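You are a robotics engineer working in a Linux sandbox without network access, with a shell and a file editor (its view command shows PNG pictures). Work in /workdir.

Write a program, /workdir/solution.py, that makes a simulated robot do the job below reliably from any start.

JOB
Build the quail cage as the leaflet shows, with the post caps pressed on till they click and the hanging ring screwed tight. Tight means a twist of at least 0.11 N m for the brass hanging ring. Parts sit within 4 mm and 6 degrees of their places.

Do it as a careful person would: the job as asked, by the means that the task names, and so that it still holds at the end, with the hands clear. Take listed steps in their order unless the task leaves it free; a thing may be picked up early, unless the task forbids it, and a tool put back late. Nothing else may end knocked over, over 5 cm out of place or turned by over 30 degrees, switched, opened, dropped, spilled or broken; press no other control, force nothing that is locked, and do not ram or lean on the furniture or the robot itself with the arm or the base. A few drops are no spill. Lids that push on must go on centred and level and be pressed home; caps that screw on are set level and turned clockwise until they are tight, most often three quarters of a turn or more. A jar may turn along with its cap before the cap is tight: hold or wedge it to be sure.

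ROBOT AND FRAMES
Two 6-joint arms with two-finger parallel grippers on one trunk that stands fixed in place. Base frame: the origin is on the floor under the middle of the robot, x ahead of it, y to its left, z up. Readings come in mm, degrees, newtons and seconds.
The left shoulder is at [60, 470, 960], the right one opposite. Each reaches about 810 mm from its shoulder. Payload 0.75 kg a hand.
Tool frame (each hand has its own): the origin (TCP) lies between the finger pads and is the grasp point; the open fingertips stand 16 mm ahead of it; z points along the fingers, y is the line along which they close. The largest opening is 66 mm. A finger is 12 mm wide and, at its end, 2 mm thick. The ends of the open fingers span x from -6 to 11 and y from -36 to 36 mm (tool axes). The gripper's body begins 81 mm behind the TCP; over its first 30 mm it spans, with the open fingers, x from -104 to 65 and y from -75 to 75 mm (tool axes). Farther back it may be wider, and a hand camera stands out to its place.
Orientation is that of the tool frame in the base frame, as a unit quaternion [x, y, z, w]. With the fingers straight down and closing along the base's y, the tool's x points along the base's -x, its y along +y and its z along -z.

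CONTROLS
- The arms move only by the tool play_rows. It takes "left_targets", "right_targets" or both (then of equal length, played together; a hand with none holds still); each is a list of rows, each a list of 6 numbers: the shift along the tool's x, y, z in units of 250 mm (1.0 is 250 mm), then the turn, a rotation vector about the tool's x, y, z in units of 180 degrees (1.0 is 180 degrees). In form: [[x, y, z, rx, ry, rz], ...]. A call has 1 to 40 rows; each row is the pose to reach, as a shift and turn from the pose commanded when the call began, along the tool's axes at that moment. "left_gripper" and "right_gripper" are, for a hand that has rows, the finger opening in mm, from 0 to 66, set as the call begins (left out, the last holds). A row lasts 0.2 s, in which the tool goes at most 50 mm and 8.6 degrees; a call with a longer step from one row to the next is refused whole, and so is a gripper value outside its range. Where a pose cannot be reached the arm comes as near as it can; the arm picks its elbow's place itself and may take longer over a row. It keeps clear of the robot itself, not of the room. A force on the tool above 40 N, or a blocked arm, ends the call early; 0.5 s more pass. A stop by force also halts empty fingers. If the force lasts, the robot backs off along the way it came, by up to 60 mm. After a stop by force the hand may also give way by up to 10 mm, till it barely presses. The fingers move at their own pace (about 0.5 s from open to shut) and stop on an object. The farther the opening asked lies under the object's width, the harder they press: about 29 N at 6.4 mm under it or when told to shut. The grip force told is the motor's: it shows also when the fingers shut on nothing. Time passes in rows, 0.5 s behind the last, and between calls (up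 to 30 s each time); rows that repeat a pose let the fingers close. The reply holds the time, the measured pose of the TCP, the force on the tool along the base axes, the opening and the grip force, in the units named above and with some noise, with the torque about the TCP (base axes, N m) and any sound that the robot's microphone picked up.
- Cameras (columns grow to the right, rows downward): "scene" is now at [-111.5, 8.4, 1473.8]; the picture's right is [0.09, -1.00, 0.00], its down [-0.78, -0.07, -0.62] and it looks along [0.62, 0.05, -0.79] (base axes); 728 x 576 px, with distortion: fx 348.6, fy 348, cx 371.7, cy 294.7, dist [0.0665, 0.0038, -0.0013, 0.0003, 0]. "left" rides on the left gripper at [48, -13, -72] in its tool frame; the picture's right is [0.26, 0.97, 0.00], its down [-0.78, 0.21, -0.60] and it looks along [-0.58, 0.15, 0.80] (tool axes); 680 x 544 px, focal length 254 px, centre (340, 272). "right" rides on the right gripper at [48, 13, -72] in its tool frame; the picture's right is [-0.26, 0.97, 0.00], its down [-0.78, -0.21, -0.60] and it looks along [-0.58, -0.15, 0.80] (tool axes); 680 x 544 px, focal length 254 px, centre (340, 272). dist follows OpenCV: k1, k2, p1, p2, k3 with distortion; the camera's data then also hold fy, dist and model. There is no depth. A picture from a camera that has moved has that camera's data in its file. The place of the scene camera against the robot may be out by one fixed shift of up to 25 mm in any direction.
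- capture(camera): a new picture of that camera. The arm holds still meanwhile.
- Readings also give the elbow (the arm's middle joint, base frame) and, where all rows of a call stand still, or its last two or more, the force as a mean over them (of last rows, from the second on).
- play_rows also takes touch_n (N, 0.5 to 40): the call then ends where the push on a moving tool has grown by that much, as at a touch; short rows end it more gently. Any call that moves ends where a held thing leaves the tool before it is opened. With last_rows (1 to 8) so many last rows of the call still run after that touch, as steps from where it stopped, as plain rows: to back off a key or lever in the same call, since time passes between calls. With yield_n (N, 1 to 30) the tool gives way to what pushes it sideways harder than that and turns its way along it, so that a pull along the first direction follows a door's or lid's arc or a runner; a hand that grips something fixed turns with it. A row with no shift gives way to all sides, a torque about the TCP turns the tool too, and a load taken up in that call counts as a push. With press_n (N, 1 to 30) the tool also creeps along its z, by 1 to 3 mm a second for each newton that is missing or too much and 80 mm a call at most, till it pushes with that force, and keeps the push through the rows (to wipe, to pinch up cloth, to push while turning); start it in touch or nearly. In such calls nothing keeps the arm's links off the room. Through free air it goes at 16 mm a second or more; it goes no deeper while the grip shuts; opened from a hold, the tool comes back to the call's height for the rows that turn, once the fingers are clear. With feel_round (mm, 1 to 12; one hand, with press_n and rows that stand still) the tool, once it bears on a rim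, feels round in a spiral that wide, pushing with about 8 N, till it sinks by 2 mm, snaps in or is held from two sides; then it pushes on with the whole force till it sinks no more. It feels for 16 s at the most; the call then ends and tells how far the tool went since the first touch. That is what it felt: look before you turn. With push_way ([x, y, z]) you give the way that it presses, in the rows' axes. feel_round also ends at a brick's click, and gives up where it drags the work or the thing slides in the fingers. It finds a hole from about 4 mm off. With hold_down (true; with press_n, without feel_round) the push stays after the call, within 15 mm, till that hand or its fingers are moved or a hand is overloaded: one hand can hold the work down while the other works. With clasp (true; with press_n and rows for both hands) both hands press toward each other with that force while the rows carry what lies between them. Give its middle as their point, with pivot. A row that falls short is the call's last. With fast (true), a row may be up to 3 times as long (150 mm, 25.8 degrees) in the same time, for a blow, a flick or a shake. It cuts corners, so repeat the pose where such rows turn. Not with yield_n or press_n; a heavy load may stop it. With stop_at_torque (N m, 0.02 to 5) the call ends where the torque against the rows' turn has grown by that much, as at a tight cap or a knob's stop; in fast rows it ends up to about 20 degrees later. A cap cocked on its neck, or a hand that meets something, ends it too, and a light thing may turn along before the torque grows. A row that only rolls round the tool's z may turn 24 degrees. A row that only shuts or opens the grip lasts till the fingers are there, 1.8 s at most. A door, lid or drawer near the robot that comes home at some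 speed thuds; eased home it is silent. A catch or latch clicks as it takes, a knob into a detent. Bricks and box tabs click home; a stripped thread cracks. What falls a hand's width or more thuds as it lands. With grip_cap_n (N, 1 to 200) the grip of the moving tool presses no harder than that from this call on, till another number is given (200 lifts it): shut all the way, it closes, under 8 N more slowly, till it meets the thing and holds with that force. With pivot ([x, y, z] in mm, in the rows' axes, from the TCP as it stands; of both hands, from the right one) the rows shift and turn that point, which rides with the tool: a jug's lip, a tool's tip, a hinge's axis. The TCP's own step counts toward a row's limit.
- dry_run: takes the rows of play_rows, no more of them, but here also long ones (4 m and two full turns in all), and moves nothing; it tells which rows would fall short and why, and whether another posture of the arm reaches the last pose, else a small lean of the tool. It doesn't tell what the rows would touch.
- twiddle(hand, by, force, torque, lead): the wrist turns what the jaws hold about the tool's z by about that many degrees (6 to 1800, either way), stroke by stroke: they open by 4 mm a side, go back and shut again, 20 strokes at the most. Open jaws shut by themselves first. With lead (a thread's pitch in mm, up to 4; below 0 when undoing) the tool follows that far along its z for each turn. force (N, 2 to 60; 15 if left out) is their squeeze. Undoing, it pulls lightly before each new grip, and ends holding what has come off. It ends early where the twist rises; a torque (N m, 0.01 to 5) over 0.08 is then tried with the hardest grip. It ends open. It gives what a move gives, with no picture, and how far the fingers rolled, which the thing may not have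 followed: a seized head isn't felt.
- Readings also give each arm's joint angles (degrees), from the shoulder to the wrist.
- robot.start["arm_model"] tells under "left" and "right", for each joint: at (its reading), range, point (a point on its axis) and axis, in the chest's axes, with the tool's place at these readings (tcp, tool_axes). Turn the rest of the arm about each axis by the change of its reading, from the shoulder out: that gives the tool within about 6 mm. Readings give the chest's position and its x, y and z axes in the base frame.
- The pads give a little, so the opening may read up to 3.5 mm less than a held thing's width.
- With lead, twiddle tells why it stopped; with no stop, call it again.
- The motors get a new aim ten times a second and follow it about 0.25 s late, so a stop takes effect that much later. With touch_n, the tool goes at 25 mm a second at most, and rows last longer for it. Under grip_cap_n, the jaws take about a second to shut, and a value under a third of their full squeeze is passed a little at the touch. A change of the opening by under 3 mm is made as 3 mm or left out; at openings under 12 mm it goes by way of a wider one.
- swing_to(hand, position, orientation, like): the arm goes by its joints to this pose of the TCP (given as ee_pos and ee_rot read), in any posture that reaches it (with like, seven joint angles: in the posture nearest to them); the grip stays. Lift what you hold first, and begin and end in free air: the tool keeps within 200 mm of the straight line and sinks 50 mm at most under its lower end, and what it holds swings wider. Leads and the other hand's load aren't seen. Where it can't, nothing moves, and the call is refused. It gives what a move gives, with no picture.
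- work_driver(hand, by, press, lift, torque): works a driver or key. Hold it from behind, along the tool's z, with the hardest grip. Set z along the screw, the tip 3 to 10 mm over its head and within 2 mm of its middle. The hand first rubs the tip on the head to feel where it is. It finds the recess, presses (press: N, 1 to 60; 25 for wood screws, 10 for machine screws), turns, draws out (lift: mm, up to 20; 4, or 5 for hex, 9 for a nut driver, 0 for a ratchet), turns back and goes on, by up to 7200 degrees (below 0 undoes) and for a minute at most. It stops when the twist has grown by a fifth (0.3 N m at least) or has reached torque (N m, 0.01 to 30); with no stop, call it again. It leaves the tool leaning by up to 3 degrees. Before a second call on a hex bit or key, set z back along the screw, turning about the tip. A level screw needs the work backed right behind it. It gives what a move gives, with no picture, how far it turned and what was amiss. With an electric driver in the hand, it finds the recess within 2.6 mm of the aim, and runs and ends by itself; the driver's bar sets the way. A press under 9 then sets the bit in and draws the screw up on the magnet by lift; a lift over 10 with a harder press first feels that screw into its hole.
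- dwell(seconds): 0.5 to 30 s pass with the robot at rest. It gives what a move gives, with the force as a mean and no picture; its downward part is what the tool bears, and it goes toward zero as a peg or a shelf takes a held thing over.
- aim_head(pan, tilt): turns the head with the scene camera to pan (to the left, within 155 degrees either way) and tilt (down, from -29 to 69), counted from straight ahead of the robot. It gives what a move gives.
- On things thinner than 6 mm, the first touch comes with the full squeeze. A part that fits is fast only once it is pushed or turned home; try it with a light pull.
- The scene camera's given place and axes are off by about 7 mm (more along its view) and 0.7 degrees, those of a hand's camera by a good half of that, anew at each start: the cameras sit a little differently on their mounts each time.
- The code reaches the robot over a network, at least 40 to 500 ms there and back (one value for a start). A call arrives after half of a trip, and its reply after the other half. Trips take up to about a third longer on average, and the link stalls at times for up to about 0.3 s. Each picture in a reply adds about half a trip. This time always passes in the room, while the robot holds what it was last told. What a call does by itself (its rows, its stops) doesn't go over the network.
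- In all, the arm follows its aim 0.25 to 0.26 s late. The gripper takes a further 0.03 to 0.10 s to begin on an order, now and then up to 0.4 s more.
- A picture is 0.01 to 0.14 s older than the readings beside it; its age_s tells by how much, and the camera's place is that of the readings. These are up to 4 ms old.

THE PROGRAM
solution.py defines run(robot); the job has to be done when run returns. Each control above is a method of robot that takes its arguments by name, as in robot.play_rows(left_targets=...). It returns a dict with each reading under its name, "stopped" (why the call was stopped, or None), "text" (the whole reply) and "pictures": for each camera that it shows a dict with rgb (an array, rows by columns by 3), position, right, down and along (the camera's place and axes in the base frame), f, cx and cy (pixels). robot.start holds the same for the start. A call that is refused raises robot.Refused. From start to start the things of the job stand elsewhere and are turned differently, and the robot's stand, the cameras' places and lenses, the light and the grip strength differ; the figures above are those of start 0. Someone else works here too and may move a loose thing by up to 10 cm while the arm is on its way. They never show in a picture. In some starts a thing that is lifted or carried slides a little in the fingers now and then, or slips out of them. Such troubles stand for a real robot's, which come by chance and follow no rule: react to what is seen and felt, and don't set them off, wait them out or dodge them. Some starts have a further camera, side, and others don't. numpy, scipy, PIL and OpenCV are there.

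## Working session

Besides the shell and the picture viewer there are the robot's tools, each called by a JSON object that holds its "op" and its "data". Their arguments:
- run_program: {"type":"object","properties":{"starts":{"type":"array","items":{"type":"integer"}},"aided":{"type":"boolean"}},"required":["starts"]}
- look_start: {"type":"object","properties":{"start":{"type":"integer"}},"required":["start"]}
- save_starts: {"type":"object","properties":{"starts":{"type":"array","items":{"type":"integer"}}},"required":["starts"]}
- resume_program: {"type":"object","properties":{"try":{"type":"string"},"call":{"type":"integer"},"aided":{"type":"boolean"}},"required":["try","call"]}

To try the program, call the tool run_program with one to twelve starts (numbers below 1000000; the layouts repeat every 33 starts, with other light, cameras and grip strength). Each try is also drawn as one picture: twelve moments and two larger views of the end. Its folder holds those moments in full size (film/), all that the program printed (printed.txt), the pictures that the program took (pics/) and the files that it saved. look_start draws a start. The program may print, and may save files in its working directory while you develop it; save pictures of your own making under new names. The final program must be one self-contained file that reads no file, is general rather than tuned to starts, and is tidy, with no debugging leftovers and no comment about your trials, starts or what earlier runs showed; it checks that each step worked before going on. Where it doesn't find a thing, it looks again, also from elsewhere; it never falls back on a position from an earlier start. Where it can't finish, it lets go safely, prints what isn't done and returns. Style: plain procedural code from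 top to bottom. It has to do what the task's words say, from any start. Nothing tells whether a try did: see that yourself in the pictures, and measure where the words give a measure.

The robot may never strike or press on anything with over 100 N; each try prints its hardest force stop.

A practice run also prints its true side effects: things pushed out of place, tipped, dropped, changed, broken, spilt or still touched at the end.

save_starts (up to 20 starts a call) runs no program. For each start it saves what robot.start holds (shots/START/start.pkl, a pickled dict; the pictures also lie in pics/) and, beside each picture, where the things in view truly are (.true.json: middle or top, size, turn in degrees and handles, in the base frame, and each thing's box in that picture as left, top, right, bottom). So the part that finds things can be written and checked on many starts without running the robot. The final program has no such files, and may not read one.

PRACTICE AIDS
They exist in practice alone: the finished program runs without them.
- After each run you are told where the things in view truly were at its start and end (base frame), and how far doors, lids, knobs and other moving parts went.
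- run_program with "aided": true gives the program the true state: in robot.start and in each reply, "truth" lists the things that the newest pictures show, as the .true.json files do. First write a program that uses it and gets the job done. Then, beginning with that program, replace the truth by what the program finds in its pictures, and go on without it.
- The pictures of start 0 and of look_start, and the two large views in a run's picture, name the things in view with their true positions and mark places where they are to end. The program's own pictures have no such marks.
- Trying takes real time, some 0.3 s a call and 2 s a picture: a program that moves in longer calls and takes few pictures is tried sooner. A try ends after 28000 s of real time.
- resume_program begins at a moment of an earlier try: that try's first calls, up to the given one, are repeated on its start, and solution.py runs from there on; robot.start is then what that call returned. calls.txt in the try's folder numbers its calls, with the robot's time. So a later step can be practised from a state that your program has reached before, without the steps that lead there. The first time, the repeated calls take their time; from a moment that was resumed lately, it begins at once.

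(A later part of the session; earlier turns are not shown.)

```bash
cd /workdir; wc -l src/*.py; cat src/h_job.py
```

```text
   152 src/a_arm.py
   171 src/b_parts.py
   416 src/c_see.py
   309 src/d_move.py
   229 src/e_look.py
   214 src/f_find.py
   488 src/g_handle.py
   561 src/h_job.py
   169 src/z_run.py
  2709 total
# ---------------------------------------------------------------- making room

ON_TABLE = (2, 2, 0.2, 0.2, 0.2, 5)  # how far a part may lie from where it was let go


def new_job(name, seats, entry, base="floor", mates=(), keys=((0, 0, 0),), hover=None, drops=(0,),
            play=(0.5, 0.5, 1, 0.5, 0.5, 1), suits=bool, push=5, fasten=None):
    """A part and where it is to go. seats() gives the poses that will do; entry is the height over the seat at
    which it meets its mates, with its points keys; it is carried in at the height hover and may be let go at the
    heights drops; play is how much it may then lie off its seat on the body base. suits(grasp) sifts the grasps,
    push is how far the arm may be driven beyond a part that sticks, and fasten(hand, job, seat) fixes it once it
    has been lowered."""
    return SimpleNamespace(name=name, seats=seats, entry=entry, base=base, mates=list(mates), keys=np.array(keys, float),
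                           hover=hover or entry + 18, drops=drops, play=play, suits=suits, push=push, fasten=fasten,
                           grasps=None)


def spun(M, yaws):
    return [M @ flat(0, 0, 0, yaw) for yaw in yaws]


def building_place():
    """Where both arms reach round the cage: between the racks, at the front edge of the table. The gate goes in
    with the left arm, so on the right half of the table the cage is turned with its front towards that arm."""
    racks, yaw = where("racks"), yaw_of(where("floor"))
    place = np.array([racks[0, 3] + 338, np.clip(90.0, racks[1, 3] - 35, racks[1, 3] + 60), TABLE + FLOOR])
    if distance_from("left", place) > 548:
        place += [-15, 6, 0]
    yaws = [yaw + wrap(square - yaw) for square in ((180, 270) if place[1] < 70 else (0, 90, 180, 270))]
    return flat(*place, min(yaws, key=lambda square: abs(square - yaw)))


def floor_way():
    """Poses of the floor from where it lies to the building place. It is turned in the middle of the lane."""
    floor, racks = where("floor"), where("racks")
    stops, twist = [floor, W.site], abs(wrap(yaw_of(W.site) - yaw_of(floor)))
    if twist > 8:
        square = yaw_of(floor) - wrap(yaw_of(floor) - yaw_of(W.site), 90)
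        ahead = [(480, square), (385, square)] if abs(wrap(square - yaw_of(W.site))) > 1 else [(450, square)]
        ahead = [(x, yaw) for x, yaw in ahead if floor[0, 3] > racks[0, 3] + x + 20]
        if not ahead or abs(wrap(square - yaw_of(W.site))) > 1:
            ahead.append((385, yaw_of(W.site)))
        stops[1:1] = [flat(racks[0, 3] + x, racks[1, 3] + 14, TABLE + FLOOR, yaw) for x, yaw in ahead]
    way = [floor]
    for a, b in zip(stops, stops[1:]):
        count = int(norm((b - a)[:3, 3]) / 22 + abs(wrap(yaw_of(b) - yaw_of(a))) / 7) + 1
        way += [between(a, b, k / count) for k in range(1, count + 1)]
    return way


def off_the_floor(point, poses):
    """Least distance of a point from the floor at these poses."""
    return min(norm(np.maximum(np.abs(carry(inv(M), point)[:2]) - 105, 0)) for M in poses)


def free_spots(name, near, wanted):
    """Wanted places on the table with room for a hand, the nearest to the point near first."""
    world, chosen = solids(without=name), []
    spots = carry(where("racks"), [(x, y, 0) for x in range(280, 600, 20) for y in range(-560, 590, 20)])
    spots[:, 2] = TABLE
    needed = np.array([(x, y, 16, 15) for x, y, _ in 34 * spokes(10)]
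                      + [(0, 0, 21, 20), (0, 0, 56, 55), (0, 0, 110, 70), (0, 0, 170, 85)])
    for place in sorted(filter(wanted, spots), key=lambda place: norm(place - near)):
        if all(norm(place - other) > 45 for other in chosen) and gaps(world, needed + [*place, 0]).min() > 0:
            chosen.append(place)
    return chosen


def distance_from(hand, point):
    return norm((point - SHOULDER[hand])[:2])


def own_side(hand, point, least=90):
    """Whether a point lies beside the cage on the side of this hand."""
    return SENSE[hand] * (W.site[1, 3] - point[1]) > 105 + least and distance_from(hand, point) < 620


def by_the_head(grasp):
    return grasp.pose[2, 2] < -0.5


def handy(name, hand, poses, suits):
    """The first of these poses of a part at which the hand can take it up well, in a grasp that suits."""
    world, job, costs = solids(without=name), SimpleNamespace(name=name, suits=suits), []
    for M in poses[:180]:
        grasps = [grasp for _, _, side, grasp, _ in ways_to_take(job, M) if side == hand]
        costs.append(min((awkwardness(hand, M @ grasp.taken, 35, hand_balls(hand, grasp.wide), world)
                          for grasp in grasps[:8:2]), default=np.inf))
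        if len(costs) >= 60 and np.isfinite(costs).sum() > 15:
            break
    return [M for M, cost in zip(poses, costs) if cost < min(costs) + 0.45]


def from_above(grasp):
    return grasp.pose[2, 2] < -0.99


def lay_job(name, hand, near, wanted, suits):
    """Puts a small part on a free spot, so that the hand can take it again in a grasp that suits. A cup is stood
    upright, but an upturned one is first laid on its side."""
    rests, tilt = [pose()], where(name)[2, :3]
    if name in WELLS and tilt[2] < -0.7:
        rests = spun(LYING[name], range(0, 360, 30))
    if name not in WELLS and suits is not from_above:
        rests = spun(LYING[kind(name)], (0, 180) if name == "ring" else ROUND)
        rests = [max(rests, key=lambda M: M[2, :2] @ tilt[:2])]
    seats = [flat(*place, yaw) @ rest
             for place in free_spots(name, near, wanted) for yaw in range(0, 360, 30) for rest in rests]
    best = cache(lambda: seats[:60 * len(rests)] if name in WELLS else handy(name, hand, seats, suits))
    return new_job(name, best, 0.0, base=None, hover=35, play=ON_TABLE)


def side_job(name, hand, suits=by_the_head):
    """Lays a small part on the hand's side, out of the way of the floor."""
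    way, least = floor_way(), 240 if name in WELLS else 380
    return lay_job(name, hand, where(name)[:3, 3] * [0.5, 1, 1] + [150, 0, 0], suits=suits, wanted=lambda place: (
        own_side(hand, place, 45 if name in WELLS else 90) and least < distance_from(hand, place) < 570
        and off_the_floor(place, way) > 50))


def middle_job(name, hand):
    """Lays a small part where the hand can take it over from the other one."""
    return lay_job(name, hand, np.array([300, 0, TABLE]), lambda place: distance_from(hand, place) < 650, bool)


def rescue_job(name):
    """Brings a cap or the ring out of a far or narrow place."""
    hand = nearer_hand(name)
    job = lay_job(name, hand, where(name)[:3, 3], lambda place: distance_from(hand, place) < 540, bool)
    job.grasps = lambda: pinches(name, hand)
    return job


def down_job(hand):
    """Puts the held part on a free spot, upright if it nearly is, else as it hangs."""
    name, world = W.arm[hand].held, solids(without=hand)
    R = np.eye(3) if where(name)[2, 2] > 0.8 else where(name)[:3, :3]
    hull = W.shapes[kind(name)].hull
    rest = pose(-(hull @ R.T).min(0) * UP, R)
    spots = free_spots(name, where(name)[:3, 3], lambda place: 260 < distance_from(hand, place) < 560)[:10]
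    seats = [flat(*place, yaw) @ rest for place in spots for yaw in range(0, 360, 30)]
    seats = [M for M in seats if gaps(world, np.c_[carry(lifted(M, 14), hull[::9]), np.full(len(hull[::9]), 12)]).min() > 0]
    return new_job(name, lambda: seats, 0.0, base=None, hover=35, drops=(0,) if name in PANELS else (0, 4, 8, 14),
                   play=ON_TABLE)


def home_job(hand):
    """Puts the held part back where it was taken from."""
    parent = W.arm[hand].home[0]
    return new_job(W.arm[hand].held, lambda: [home_of(hand)], 25 if parent else 0, base=parent, hover=45)


def nearer_hand(name):
    return min(HANDS, key=lambda hand: distance_from(hand, where(name)[:3, 3]))


def in_the_way(name):
    point = middle_ball(name, where(name))[0, :3]
    return (off_the_floor(point, floor_way()[1:]) < min(off_the_floor(point, [where("floor")]) - 3, breadth(name) / 2 + 14)
            or off_the_floor(point, [W.site]) < (50 if name in WELLS else 75))


def clear_away(name, hand=None):
    """Takes a small part out of the floor's way, or to the side of a given hand. One that no hand can get at
    is left for later."""
    hunt([name], W.hints)
    if holder(name) or in_the_way(name) or hand and not own_side(hand, where(name)[:3, 3], 50):
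        hands = [hand] if hand else sorted(HANDS, key=lambda side: side != nearer_hand(name))

        def stages():
            jobs = [side_job(name, side) for side in hands]
            seats = [seat for job in jobs for seat in job.seats()]
            jobs[0].seats = lambda: seats
            rescue = [rescue_job(name)] if name not in WELLS and in_the_way(name) else []
            return [jobs[0], middle_job(name, hands[0])] + rescue

        if holder(name) or any(map(plan, stages())):
            deliver(name, stages)


def pinch_floor(way):
    """The hand and grasp on the wood between two wells that take the floor farthest along its way."""
    world, options, wells = solids(without="floor"), [], np.array(list(WELLS.values()))
    for a, b in zip(wells, np.roll(wells, 1, axis=0)):
        across, width = unit((b - a) * [1, 1, 0]), norm((b - a)[:2]) - a[2] - b[2]
        point, yaw = a * [1, 1, 0] + across * (a[2] + width / 2) - 9 * UP, np.degrees(np.arctan2(*across[1::-1]))
        for grasp in grasps_at([point], (yaw - 90, yaw + 90), range(0, 50, 8), 0, width, 16):
            for hand in HANDS:
                costs, on_tool = [], hand_balls(hand, grasp.wide)
                for M in way:
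                    cost = awkwardness(hand, M @ grasp.pose, 10, on_tool, world)
                    if cost == np.inf:
                        break
                    costs.append(cost)
                if len(costs) > 1:
                    options.append((grasp.cost + max(costs) - 4 * len(costs) / len(way), hand, grasp))
    if not options:
        raise Trouble("no grasp moves the floor")
    return min(options, key=lambda option: option[0])[1:]


def floor_is_placed():
    return norm((where("floor") - W.site)[:2, 3]) < 7 and abs(wrap(yaw_of(where("floor")) - yaw_of(W.site))) < 4


def pull_floor(hand, grasp):
    """Draws the pinched floor along its way in short legs, as long as the pinch and the reach allow."""
    world, on_tool = solids(without="floor"), hand_balls(hand, grasp.wide)
    for _ in range(12):
        hold = inv(where("floor")) @ where(hand)
        slip = yaw_of(hold @ inv(grasp.pose))
        if floor_is_placed() or abs(slip) > 12:
            return
        hold = pose([*hold[:2, 3], grasp.pose[2, 3] - 1.5], turn([0, 0, slip]) @ grasp.pose[:3, :3])
        tools = [M @ hold for M in floor_way()[1:4]]
        costs = [awkwardness(hand, tool, 10, on_tool, world) for tool in tools] + [np.inf]
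        tools = tools[:costs.index(np.inf)]
        if not tools:
            return
        drive(hand, [backward(hand, tool) for tool in tools], 0.25, free=False)
        moved = where(hand) @ inv(hold)
        put("floor", None, flat(*moved[:2, 3], TABLE + FLOOR, yaw_of(moved)), [2, 2, 0.2, 0, 0, 3])
        if not spot("floor", [hand], NUDGE * [1, 1, 0, 0, 0, 1.5]):
            return


def draw_floor():
    """Pinches the wood between two wells and draws the floor to the building place."""
    for _ in range(12):
        hunt(["floor"], W.hints)
        if floor_is_placed():
            return
        hand, grasp = pinch_floor(floor_way())
        make_way(hand, [M @ grasp.pose for M in floor_way()])
        travel(hand, reach(hand, where("floor") @ grasp.pose @ pose([0, 0, -BACK])), grasp.wide)
        if spot("floor", [hand], NUDGE):
            settle(hand, where("floor") @ grasp.pose @ pose([0, 0, -16]), TIPS, 1.5, 3)
            slide(hand, where("floor") @ grasp.pose, 0.2)
            set_fingers(hand, 0)
            if abs(W.arm[hand].opening - grasp.width) < 7:
                pull_floor(hand, grasp)
            set_fingers(hand, grasp.ajar)
            slide(hand, where(hand) @ pose([0, 0, -BACK]))
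        if not spot("floor", [hand], 2 * NUDGE):
            lose("floor")
    raise Trouble("the floor does not come to the building place")


# ---------------------------------------------------------------- the steps of the leaflet

CATCH = 3.5  # a cap that is not yet pressed rests this high over the roof
STROKE_END = 160.0
THREAD = 800.0  # degrees that the ring turns at the least before it is down
TIGHT = 0.17  # N m, with a margin over the twist that the ring needs


def cup_job(name):
    x, y, _ = WELLS[name]
    return new_job(name, lambda: spun(where("floor") @ pose([x, y, -WELL_DEPTH]), ROUND), WELL_DEPTH,
                   mates=["floor"], hover=WELL_DEPTH + 36, drops=(0, 3, 6, 9))


def post_job(name, corner):
    return new_job(name, lambda: spun(where("floor") @ pose(CORNER * QUARTERS[corner]), range(0, 360, 90)), TENON,
                   mates=["floor"], keys=[(0, 0, -TENON)], hover=TENON + 32, play=(0.3, 0.3, 1, 1, 1, 1.5), push=14)


def panel_job(name, corners, rest=0.0):
    """A panel is aimed between the posts' tops and, once in their grooves, between their feet."""
    posts = [W.post_at[corner] for corner in corners]

    def seats():
        above = where(name)[2, 3] > where("floor")[2, 3] + POST_TOP - 3
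        a, b = (carry(where(post), [0, 0, POST_TOP * above]) for post in posts)
        yaw = np.degrees(np.arctan2(*(b - a)[1::-1]))
        return spun(flat(*(a + b)[:2] / 2, where("floor")[2, 3] + rest, yaw), (0, 180))

    return new_job(name, seats, POST_TOP - rest, mates=posts, keys=[(-78, 0, 0), (78, 0, 0)],
                   hover=PEG_TOP - rest + 15, drops=range(0, 70, 8), play=(0.7, 0.7, 2, 0.7, 0.3, 0.5), push=8)


def roof_job():
    posts = [W.post_at[corner] for corner in range(4)]

    def seats():
        floor = where("floor")
        pegs = carry(inv(floor), [carry(where(post), [0, 0, PEG_TOP]) for post in posts])
        twist = np.degrees(np.mean([cross(corner, peg)[2] for corner, peg in zip(QUARTERS, pegs)]) / (2 * CORNER))
        return spun(floor @ flat(*pegs.mean(0)[:2], POST_TOP, twist), range(0, 360, 90))

    return new_job("roof", seats, PEG_TOP - POST_TOP, mates=posts, keys=CORNER * np.array(QUARTERS),
                   hover=PEG_TOP - POST_TOP + 33, play=(0.7, 0.7, 1, 0.3, 0.3, 0.4))


def place(job):
    deliver(job.name, lambda: [job])
    W.placed.append(job.name)


def place_cup(name):
    deliver(name, lambda: [cup_job(name)] + [middle_job(name, nearer_hand(name))] * 2)
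    W.placed.append(name)


def corner_point(corner):
    return carry(where("floor"), CORNER * QUARTERS[corner])


def place_post():
    """Puts the nearest post into the free socket that is hardest to reach."""
    name = next(post for post in POSTS if post not in W.placed)
    free = [corner for corner in range(4) if corner not in W.post_at]
    corner = max(free, key=lambda k: distance_from("right", corner_point(k)))
    place(post_job(name, corner))
    W.post_at[corner] = name


SIDES = {"left": (1, 2), "back": (0, 1), "right": (3, 0), "front": (2, 3)}


def place_wall(side):
    """Slides a wall in. The wall that is farthest off in its rack is kept for the side that suits it best."""
    walls = [name for name in PANELS[2:] if name not in W.placed]
    if len(walls) > 1 and not any(map(holder, walls)):
        sides = list(SIDES)[list(SIDES).index(side):3]
        plans = [plan(panel_job(walls[-1], SIDES[other])) for other in sides]
        if np.argmin([choice.cost if choice else np.inf for choice in plans]) == 0:
            walls.reverse()
    place(panel_job(max(walls, key=lambda wall: holder(wall) is not None), SIDES[side]))


def hand_over(name, point, grasps):
    """Takes the best hand to above a part of the cage that stands upright at this point. Returns hand and grasp."""
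    world, options = solids(without=name), []
    for grasp in grasps:
        tool = pose(point) @ grasp.pose
        for hand in HANDS:
            q = reach(hand, lifted(tool, 25))
            if q is not None:
                options.append((3 * grasp.cost + strain(q) + np.abs(q - angles(hand)).sum() / 600, hand, grasp, tool))
    for _, hand, grasp, tool in sorted(options, key=lambda option: option[0])[:80]:
        if awkwardness(hand, tool, 25, hand_balls(hand, grasp.wide), world) < 2:
            make_way(hand, [tool, lifted(tool, 25)])
            travel(hand, reach(hand, lifted(tool, 25)), grasp.wide)
            return hand, grasp
    raise Trouble(f"no hand gets over the {name}")


def peg_point(corner):
    return carry(where(W.post_at[corner]), PEG_TOP * UP)


def lean_at(corner):
    """How far a post's peg stands beside its socket."""
    return (peg_point(corner) - corner_point(corner)) * [1, 1, 0]


def straighten(corner):
    """Sets a post upright by closing the fingers on its peg where that should be."""
    post, way = W.post_at[corner], unit(lean_at(corner))
    grasps = [grasp for grasp in W.grasps["peg"] if abs(grasp.pose[:3, 1] @ way) > 0.9]
    hand, grasp = hand_over(post, corner_point(corner), grasps)
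    spot(post, [OTHER[hand], hand], NUDGE / 4)
    tool = pose(corner_point(corner)) @ grasp.pose
    slide(hand, tool, 0.2)
    settle(hand, tool, TIPS, 0.8, 3)
    set_fingers(hand, 0)
    set_fingers(hand, grasp.wide)
    slide(hand, lifted(tool, 30), free=False)
    shift(post, flat(*CORNER * QUARTERS[corner], yaw_of(inv(where("floor")) @ where(post))), [0.2, 0.2, 0.1, 1, 1, 1])


def pegs_fit():
    """Looks at the four pegs from above and tells whether they stand as the roof's holes do."""
    shaken(2)
    unseen = POSTS
    for count, hand in enumerate(sorted(HANDS, key=lambda side: distance_from(side, W.site[:3, 3])) * 2):
        pegs = {post: carry(where(post), PEG_TOP * UP) for post in POSTS}
        subjects = {post: subject_at([peg], pose(peg), [3, 3, 1, 1, 1, 1]) for post, peg in pegs.items()}
        watch(hand, subjects, [other_balls(hand)], {}, count > 1)
        shares = look([hand], landmarks(), ["floor"])
        unseen = [post for post in unseen if not found(shares[post], 0.5)]
        if count and not unseen:
            break
    holes = carry(roof_job().seats()[0], CORNER * np.array(QUARTERS))
    return all(norm((peg_point(corner) - holes[corner])[:2]) < 2 for corner in range(4))


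def place_roof():
    """Sets upright the posts that the panels have pushed aside, and lays the roof on."""
    for _ in range(3 if known("roof") and W.bodies["roof"].parent is None else 0):
        if pegs_fit():
            break
        leans = [norm(lean_at(corner)) for corner in range(4)]
        for corner in np.argsort(leans)[::-1]:
            if leans[corner] > 0.6 * max(leans):
                straighten(corner)
    place(roof_job())


def cap_job(name, corner):
    """Sets a cap on its peg, as far as it goes without force."""
    post, rest = W.post_at[corner], POST_TOP + ROOF_PLATE + CATCH
    return new_job(name, lambda: spun(pose(carry(where(post), [0, 0, rest])), ROUND), PEG_TOP - rest, base=post,
                   mates=[post], hover=PEG_TOP - rest + 21, play=(0.5, 0.5, 1.5, 1, 1, 1), suits=by_the_head)


def press_cap(job):
    """Presses on a cap, harder and harder, until it clicks. From above it mirrors the wood, so the hand aims by the
    cage."""
    name = job.name
    hand, grasp = hand_over(name, where(name)[:3, 3], W.grasps["presser"])
    spot("roof", [OTHER[hand], hand], NUDGE / 4)
    tool = pose(where(name)[:3, 3]) @ grasp.pose
    settle(hand, lifted(tool, 8), TIPS, 0.8, 4)
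    slide(hand, tool, 0.2, free=False)
    tips = []
    for force in range(6, 61, 6):
        if W.clicks > 0 or not press(hand, tool, force) or W.reply[hand + "_force"][2] > 36:
            break
        tips.append(carry(where(hand), TIPS[0]))
        if norm((tips[-1] - tips[0]) / [3, 3, 7]) > 1.1:  # sliding off
            break
    press(hand, tool, 0)
    slide(hand, lifted(tool, 25), 0.2, grasp.ajar, free=False)
    anchor(hand)
    shaken(1)
    if W.clicks < 1 and not inspect(hand, job, [0.3, 0.3, 2, 0.5, 0.5, 0]):
        lose(name)


def cap_costs(corner):
    """For each hand, how awkward it is to put a cap on at this corner."""
    job, world = cap_job(CAPS[0], corner), solids()
    grasps = grasps_at([(0, 0, 12)], [0], [48], 48, 20.5, 11)
    return {hand: min(9, *(drop_for(hand, grasp, job, seat, world)[0] for grasp in grasps for seat in job.seats()))
            for hand in HANDS}


def place_cap():
    """Puts the handiest cap on the bare peg that most needs one of the hands."""
    costs = {corner: cap_costs(corner) for corner in range(4) if corner not in W.capped}
    corner = max(costs, key=lambda k: abs(costs[k]["left"] - costs[k]["right"]))
    caps = [cap for cap in CAPS if cap not in W.placed]
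    hunt(caps, W.hints)

    def trouble(cap):
        if holder(cap) or W.bodies[cap].parent == W.post_at[corner]:
            return -1
        choice = plan(cap_job(cap, corner))
        return choice.cost if choice else 10 + min(
            costs[corner][hand] + distance_from(hand, where(cap)[:3, 3]) / 100 for hand in HANDS)

    name = min(caps, key=trouble)
    hand = min(HANDS, key=lambda side: costs[corner][side] + distance_from(side, where(name)[:3, 3]) / 100)
    for _ in range(4):
        if W.clicks < 1:
            deliver(name, lambda: [cap_job(name, corner), side_job(name, hand), middle_job(name, hand),
                                   rescue_job(name)])
        if W.clicks < 1:
            press_cap(cap_job(name, corner))
    if W.clicks < 1:
        print(f"Not done: the {name} was pressed on, but no click was heard")
    W.placed.append(name)
    W.capped.append(corner)
    W.clicks = 0


def roll_to(hand, angle, step, **options):
    """Rolls the tool about its own axis alone; angle is the wrist's, counted clockwise from above."""
    aim = W.arm[hand].aim
    last = np.r_[aim[:5], SENSE[hand] * angle]
    count = int(abs(last[5] - aim[5]) / step) + 1
    return play(hand, [aim + (last - aim) * k / count for k in range(1, count + 1)] + [last], at_once=40, **options)


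def wrist_angle(hand):
    return SENSE[hand] * W.arm[hand].q[5]


def note_ring(hand, seat):
    """Notes that the ring sits on its stud, turned as the hand has it. Returns the pose for gripping it there,
    well clear of the knob."""
    grasp = W.arm[hand].grasp
    M = seat @ flat(0, 0, 4, yaw_of(inv(seat) @ where(hand) @ inv(grasp.pose)))
    put("ring", "roof", inv(where("roof")) @ M, [0.5, 0.5, 3, 1, 1, 5])
    return M @ grasp.pose


def grip_ring(hand, seat):
    """Closes the open fingers on the ring's barrel. Returns the tool's pose."""
    arm, tool = W.arm[hand], note_ring(hand, seat)
    for count in range(5):
        if count or not arm.anchored:
            anchor(hand)
        slide(hand, tool, free=False)
        if settle(hand, tool, TIPS, 0.7, 4) < 1.2 + 0.3 * count:
            set_fingers(hand, 0)
            if 19 < arm.opening < 24.5:
                return tool
            set_fingers(hand, 52)
    raise Trouble("the fingers missed the ring on its stud")


def stroke(hand, seat, sense):
    """Grips the ring anew and turns it by up to half a turn, clockwise for the sense 1. Returns the angle, and
    whether the ring resisted."""
    set_fingers(hand, 52)
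    if sense * wrist_angle(hand) > STROKE_END - 140:
        roll_to(hand, wrist_angle(hand) - sense * 180, 8)
    press(hand, grip_ring(hand, seat), 4)
    start = sense * wrist_angle(hand)
    free = roll_to(hand, sense * min(start + 185, STROKE_END), 5, stop_at_torque=TIGHT if sense > 0 else 3 * TIGHT)
    note_ring(hand, seat)
    if not free and "torque" not in W.reply["stopped"]:
        raise Trouble("the hand is overloaded at the ring")
    return sense * wrist_angle(hand) - start, not free


def screw_on(hand, job, seat):
    """Turns a ring that has found its stud clockwise until it resists, also at once in a fresh grip. If that comes
    too early for the thread, the ring is turned back and started anew."""
    if height_over("ring", seat) > job.entry - 3:
        return False
    W.arm[hand].held = None
    note_ring(hand, seat)
    make_way(hand, spun(where(hand), range(0, 360, 45)))
    turned, stalls, restarted = 0.0, 0, False
    for _ in range(30):
        angle, resisted = stroke(hand, seat, 1)
        turned, stalls = turned + angle, resisted * (1 + stalls * (angle < 25))
        if stalls >= 2 and turned > THREAD or stalls == 4 and restarted:
            W.fastened.append("ring")
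            return True
        if stalls == 4:
            for _ in range(int(turned / 180) + 2):
                stroke(hand, seat, -1)
            turned, stalls, restarted = 0.0, 0, True
    raise Trouble("the ring does not get tight")


def ring_job(hand):
    """Where the arm cannot stand straight over the stud, the ring is set on leaning as little as it can."""
    def stud(lean):
        top = carry(where("roof"), KNOB_TOP * UP)
        return pose(top, turn(lean * unit(cross(UP, SHOULDER[hand] - top))))

    entry, highest = STUD_TOP - KNOB_TOP, pose([0, 0, 21 + BACK], pointing(0, 0))
    lean = next((lean for lean in np.arange(0, 8, 0.5) if reach(hand, stud(lean) @ highest) is not None), 8)
    return new_job("ring", lambda: spun(stud(lean), ROUND), entry, base="roof", mates=["roof"], hover=entry + 12,
                   play=(0.5, 0.5, 2, 1, 1, 5), push=4, fasten=screw_on, suits=from_above)


def place_ring():
    """Stands the ring on the table, takes it from above and screws it on."""
    hand = nearer_hand("roof")
    deliver("ring", lambda: [ring_job(hand), side_job("ring", hand, from_above), side_job("ring", hand),
                             middle_job("ring", hand), rescue_job("ring")])
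    W.placed.append("ring")
```

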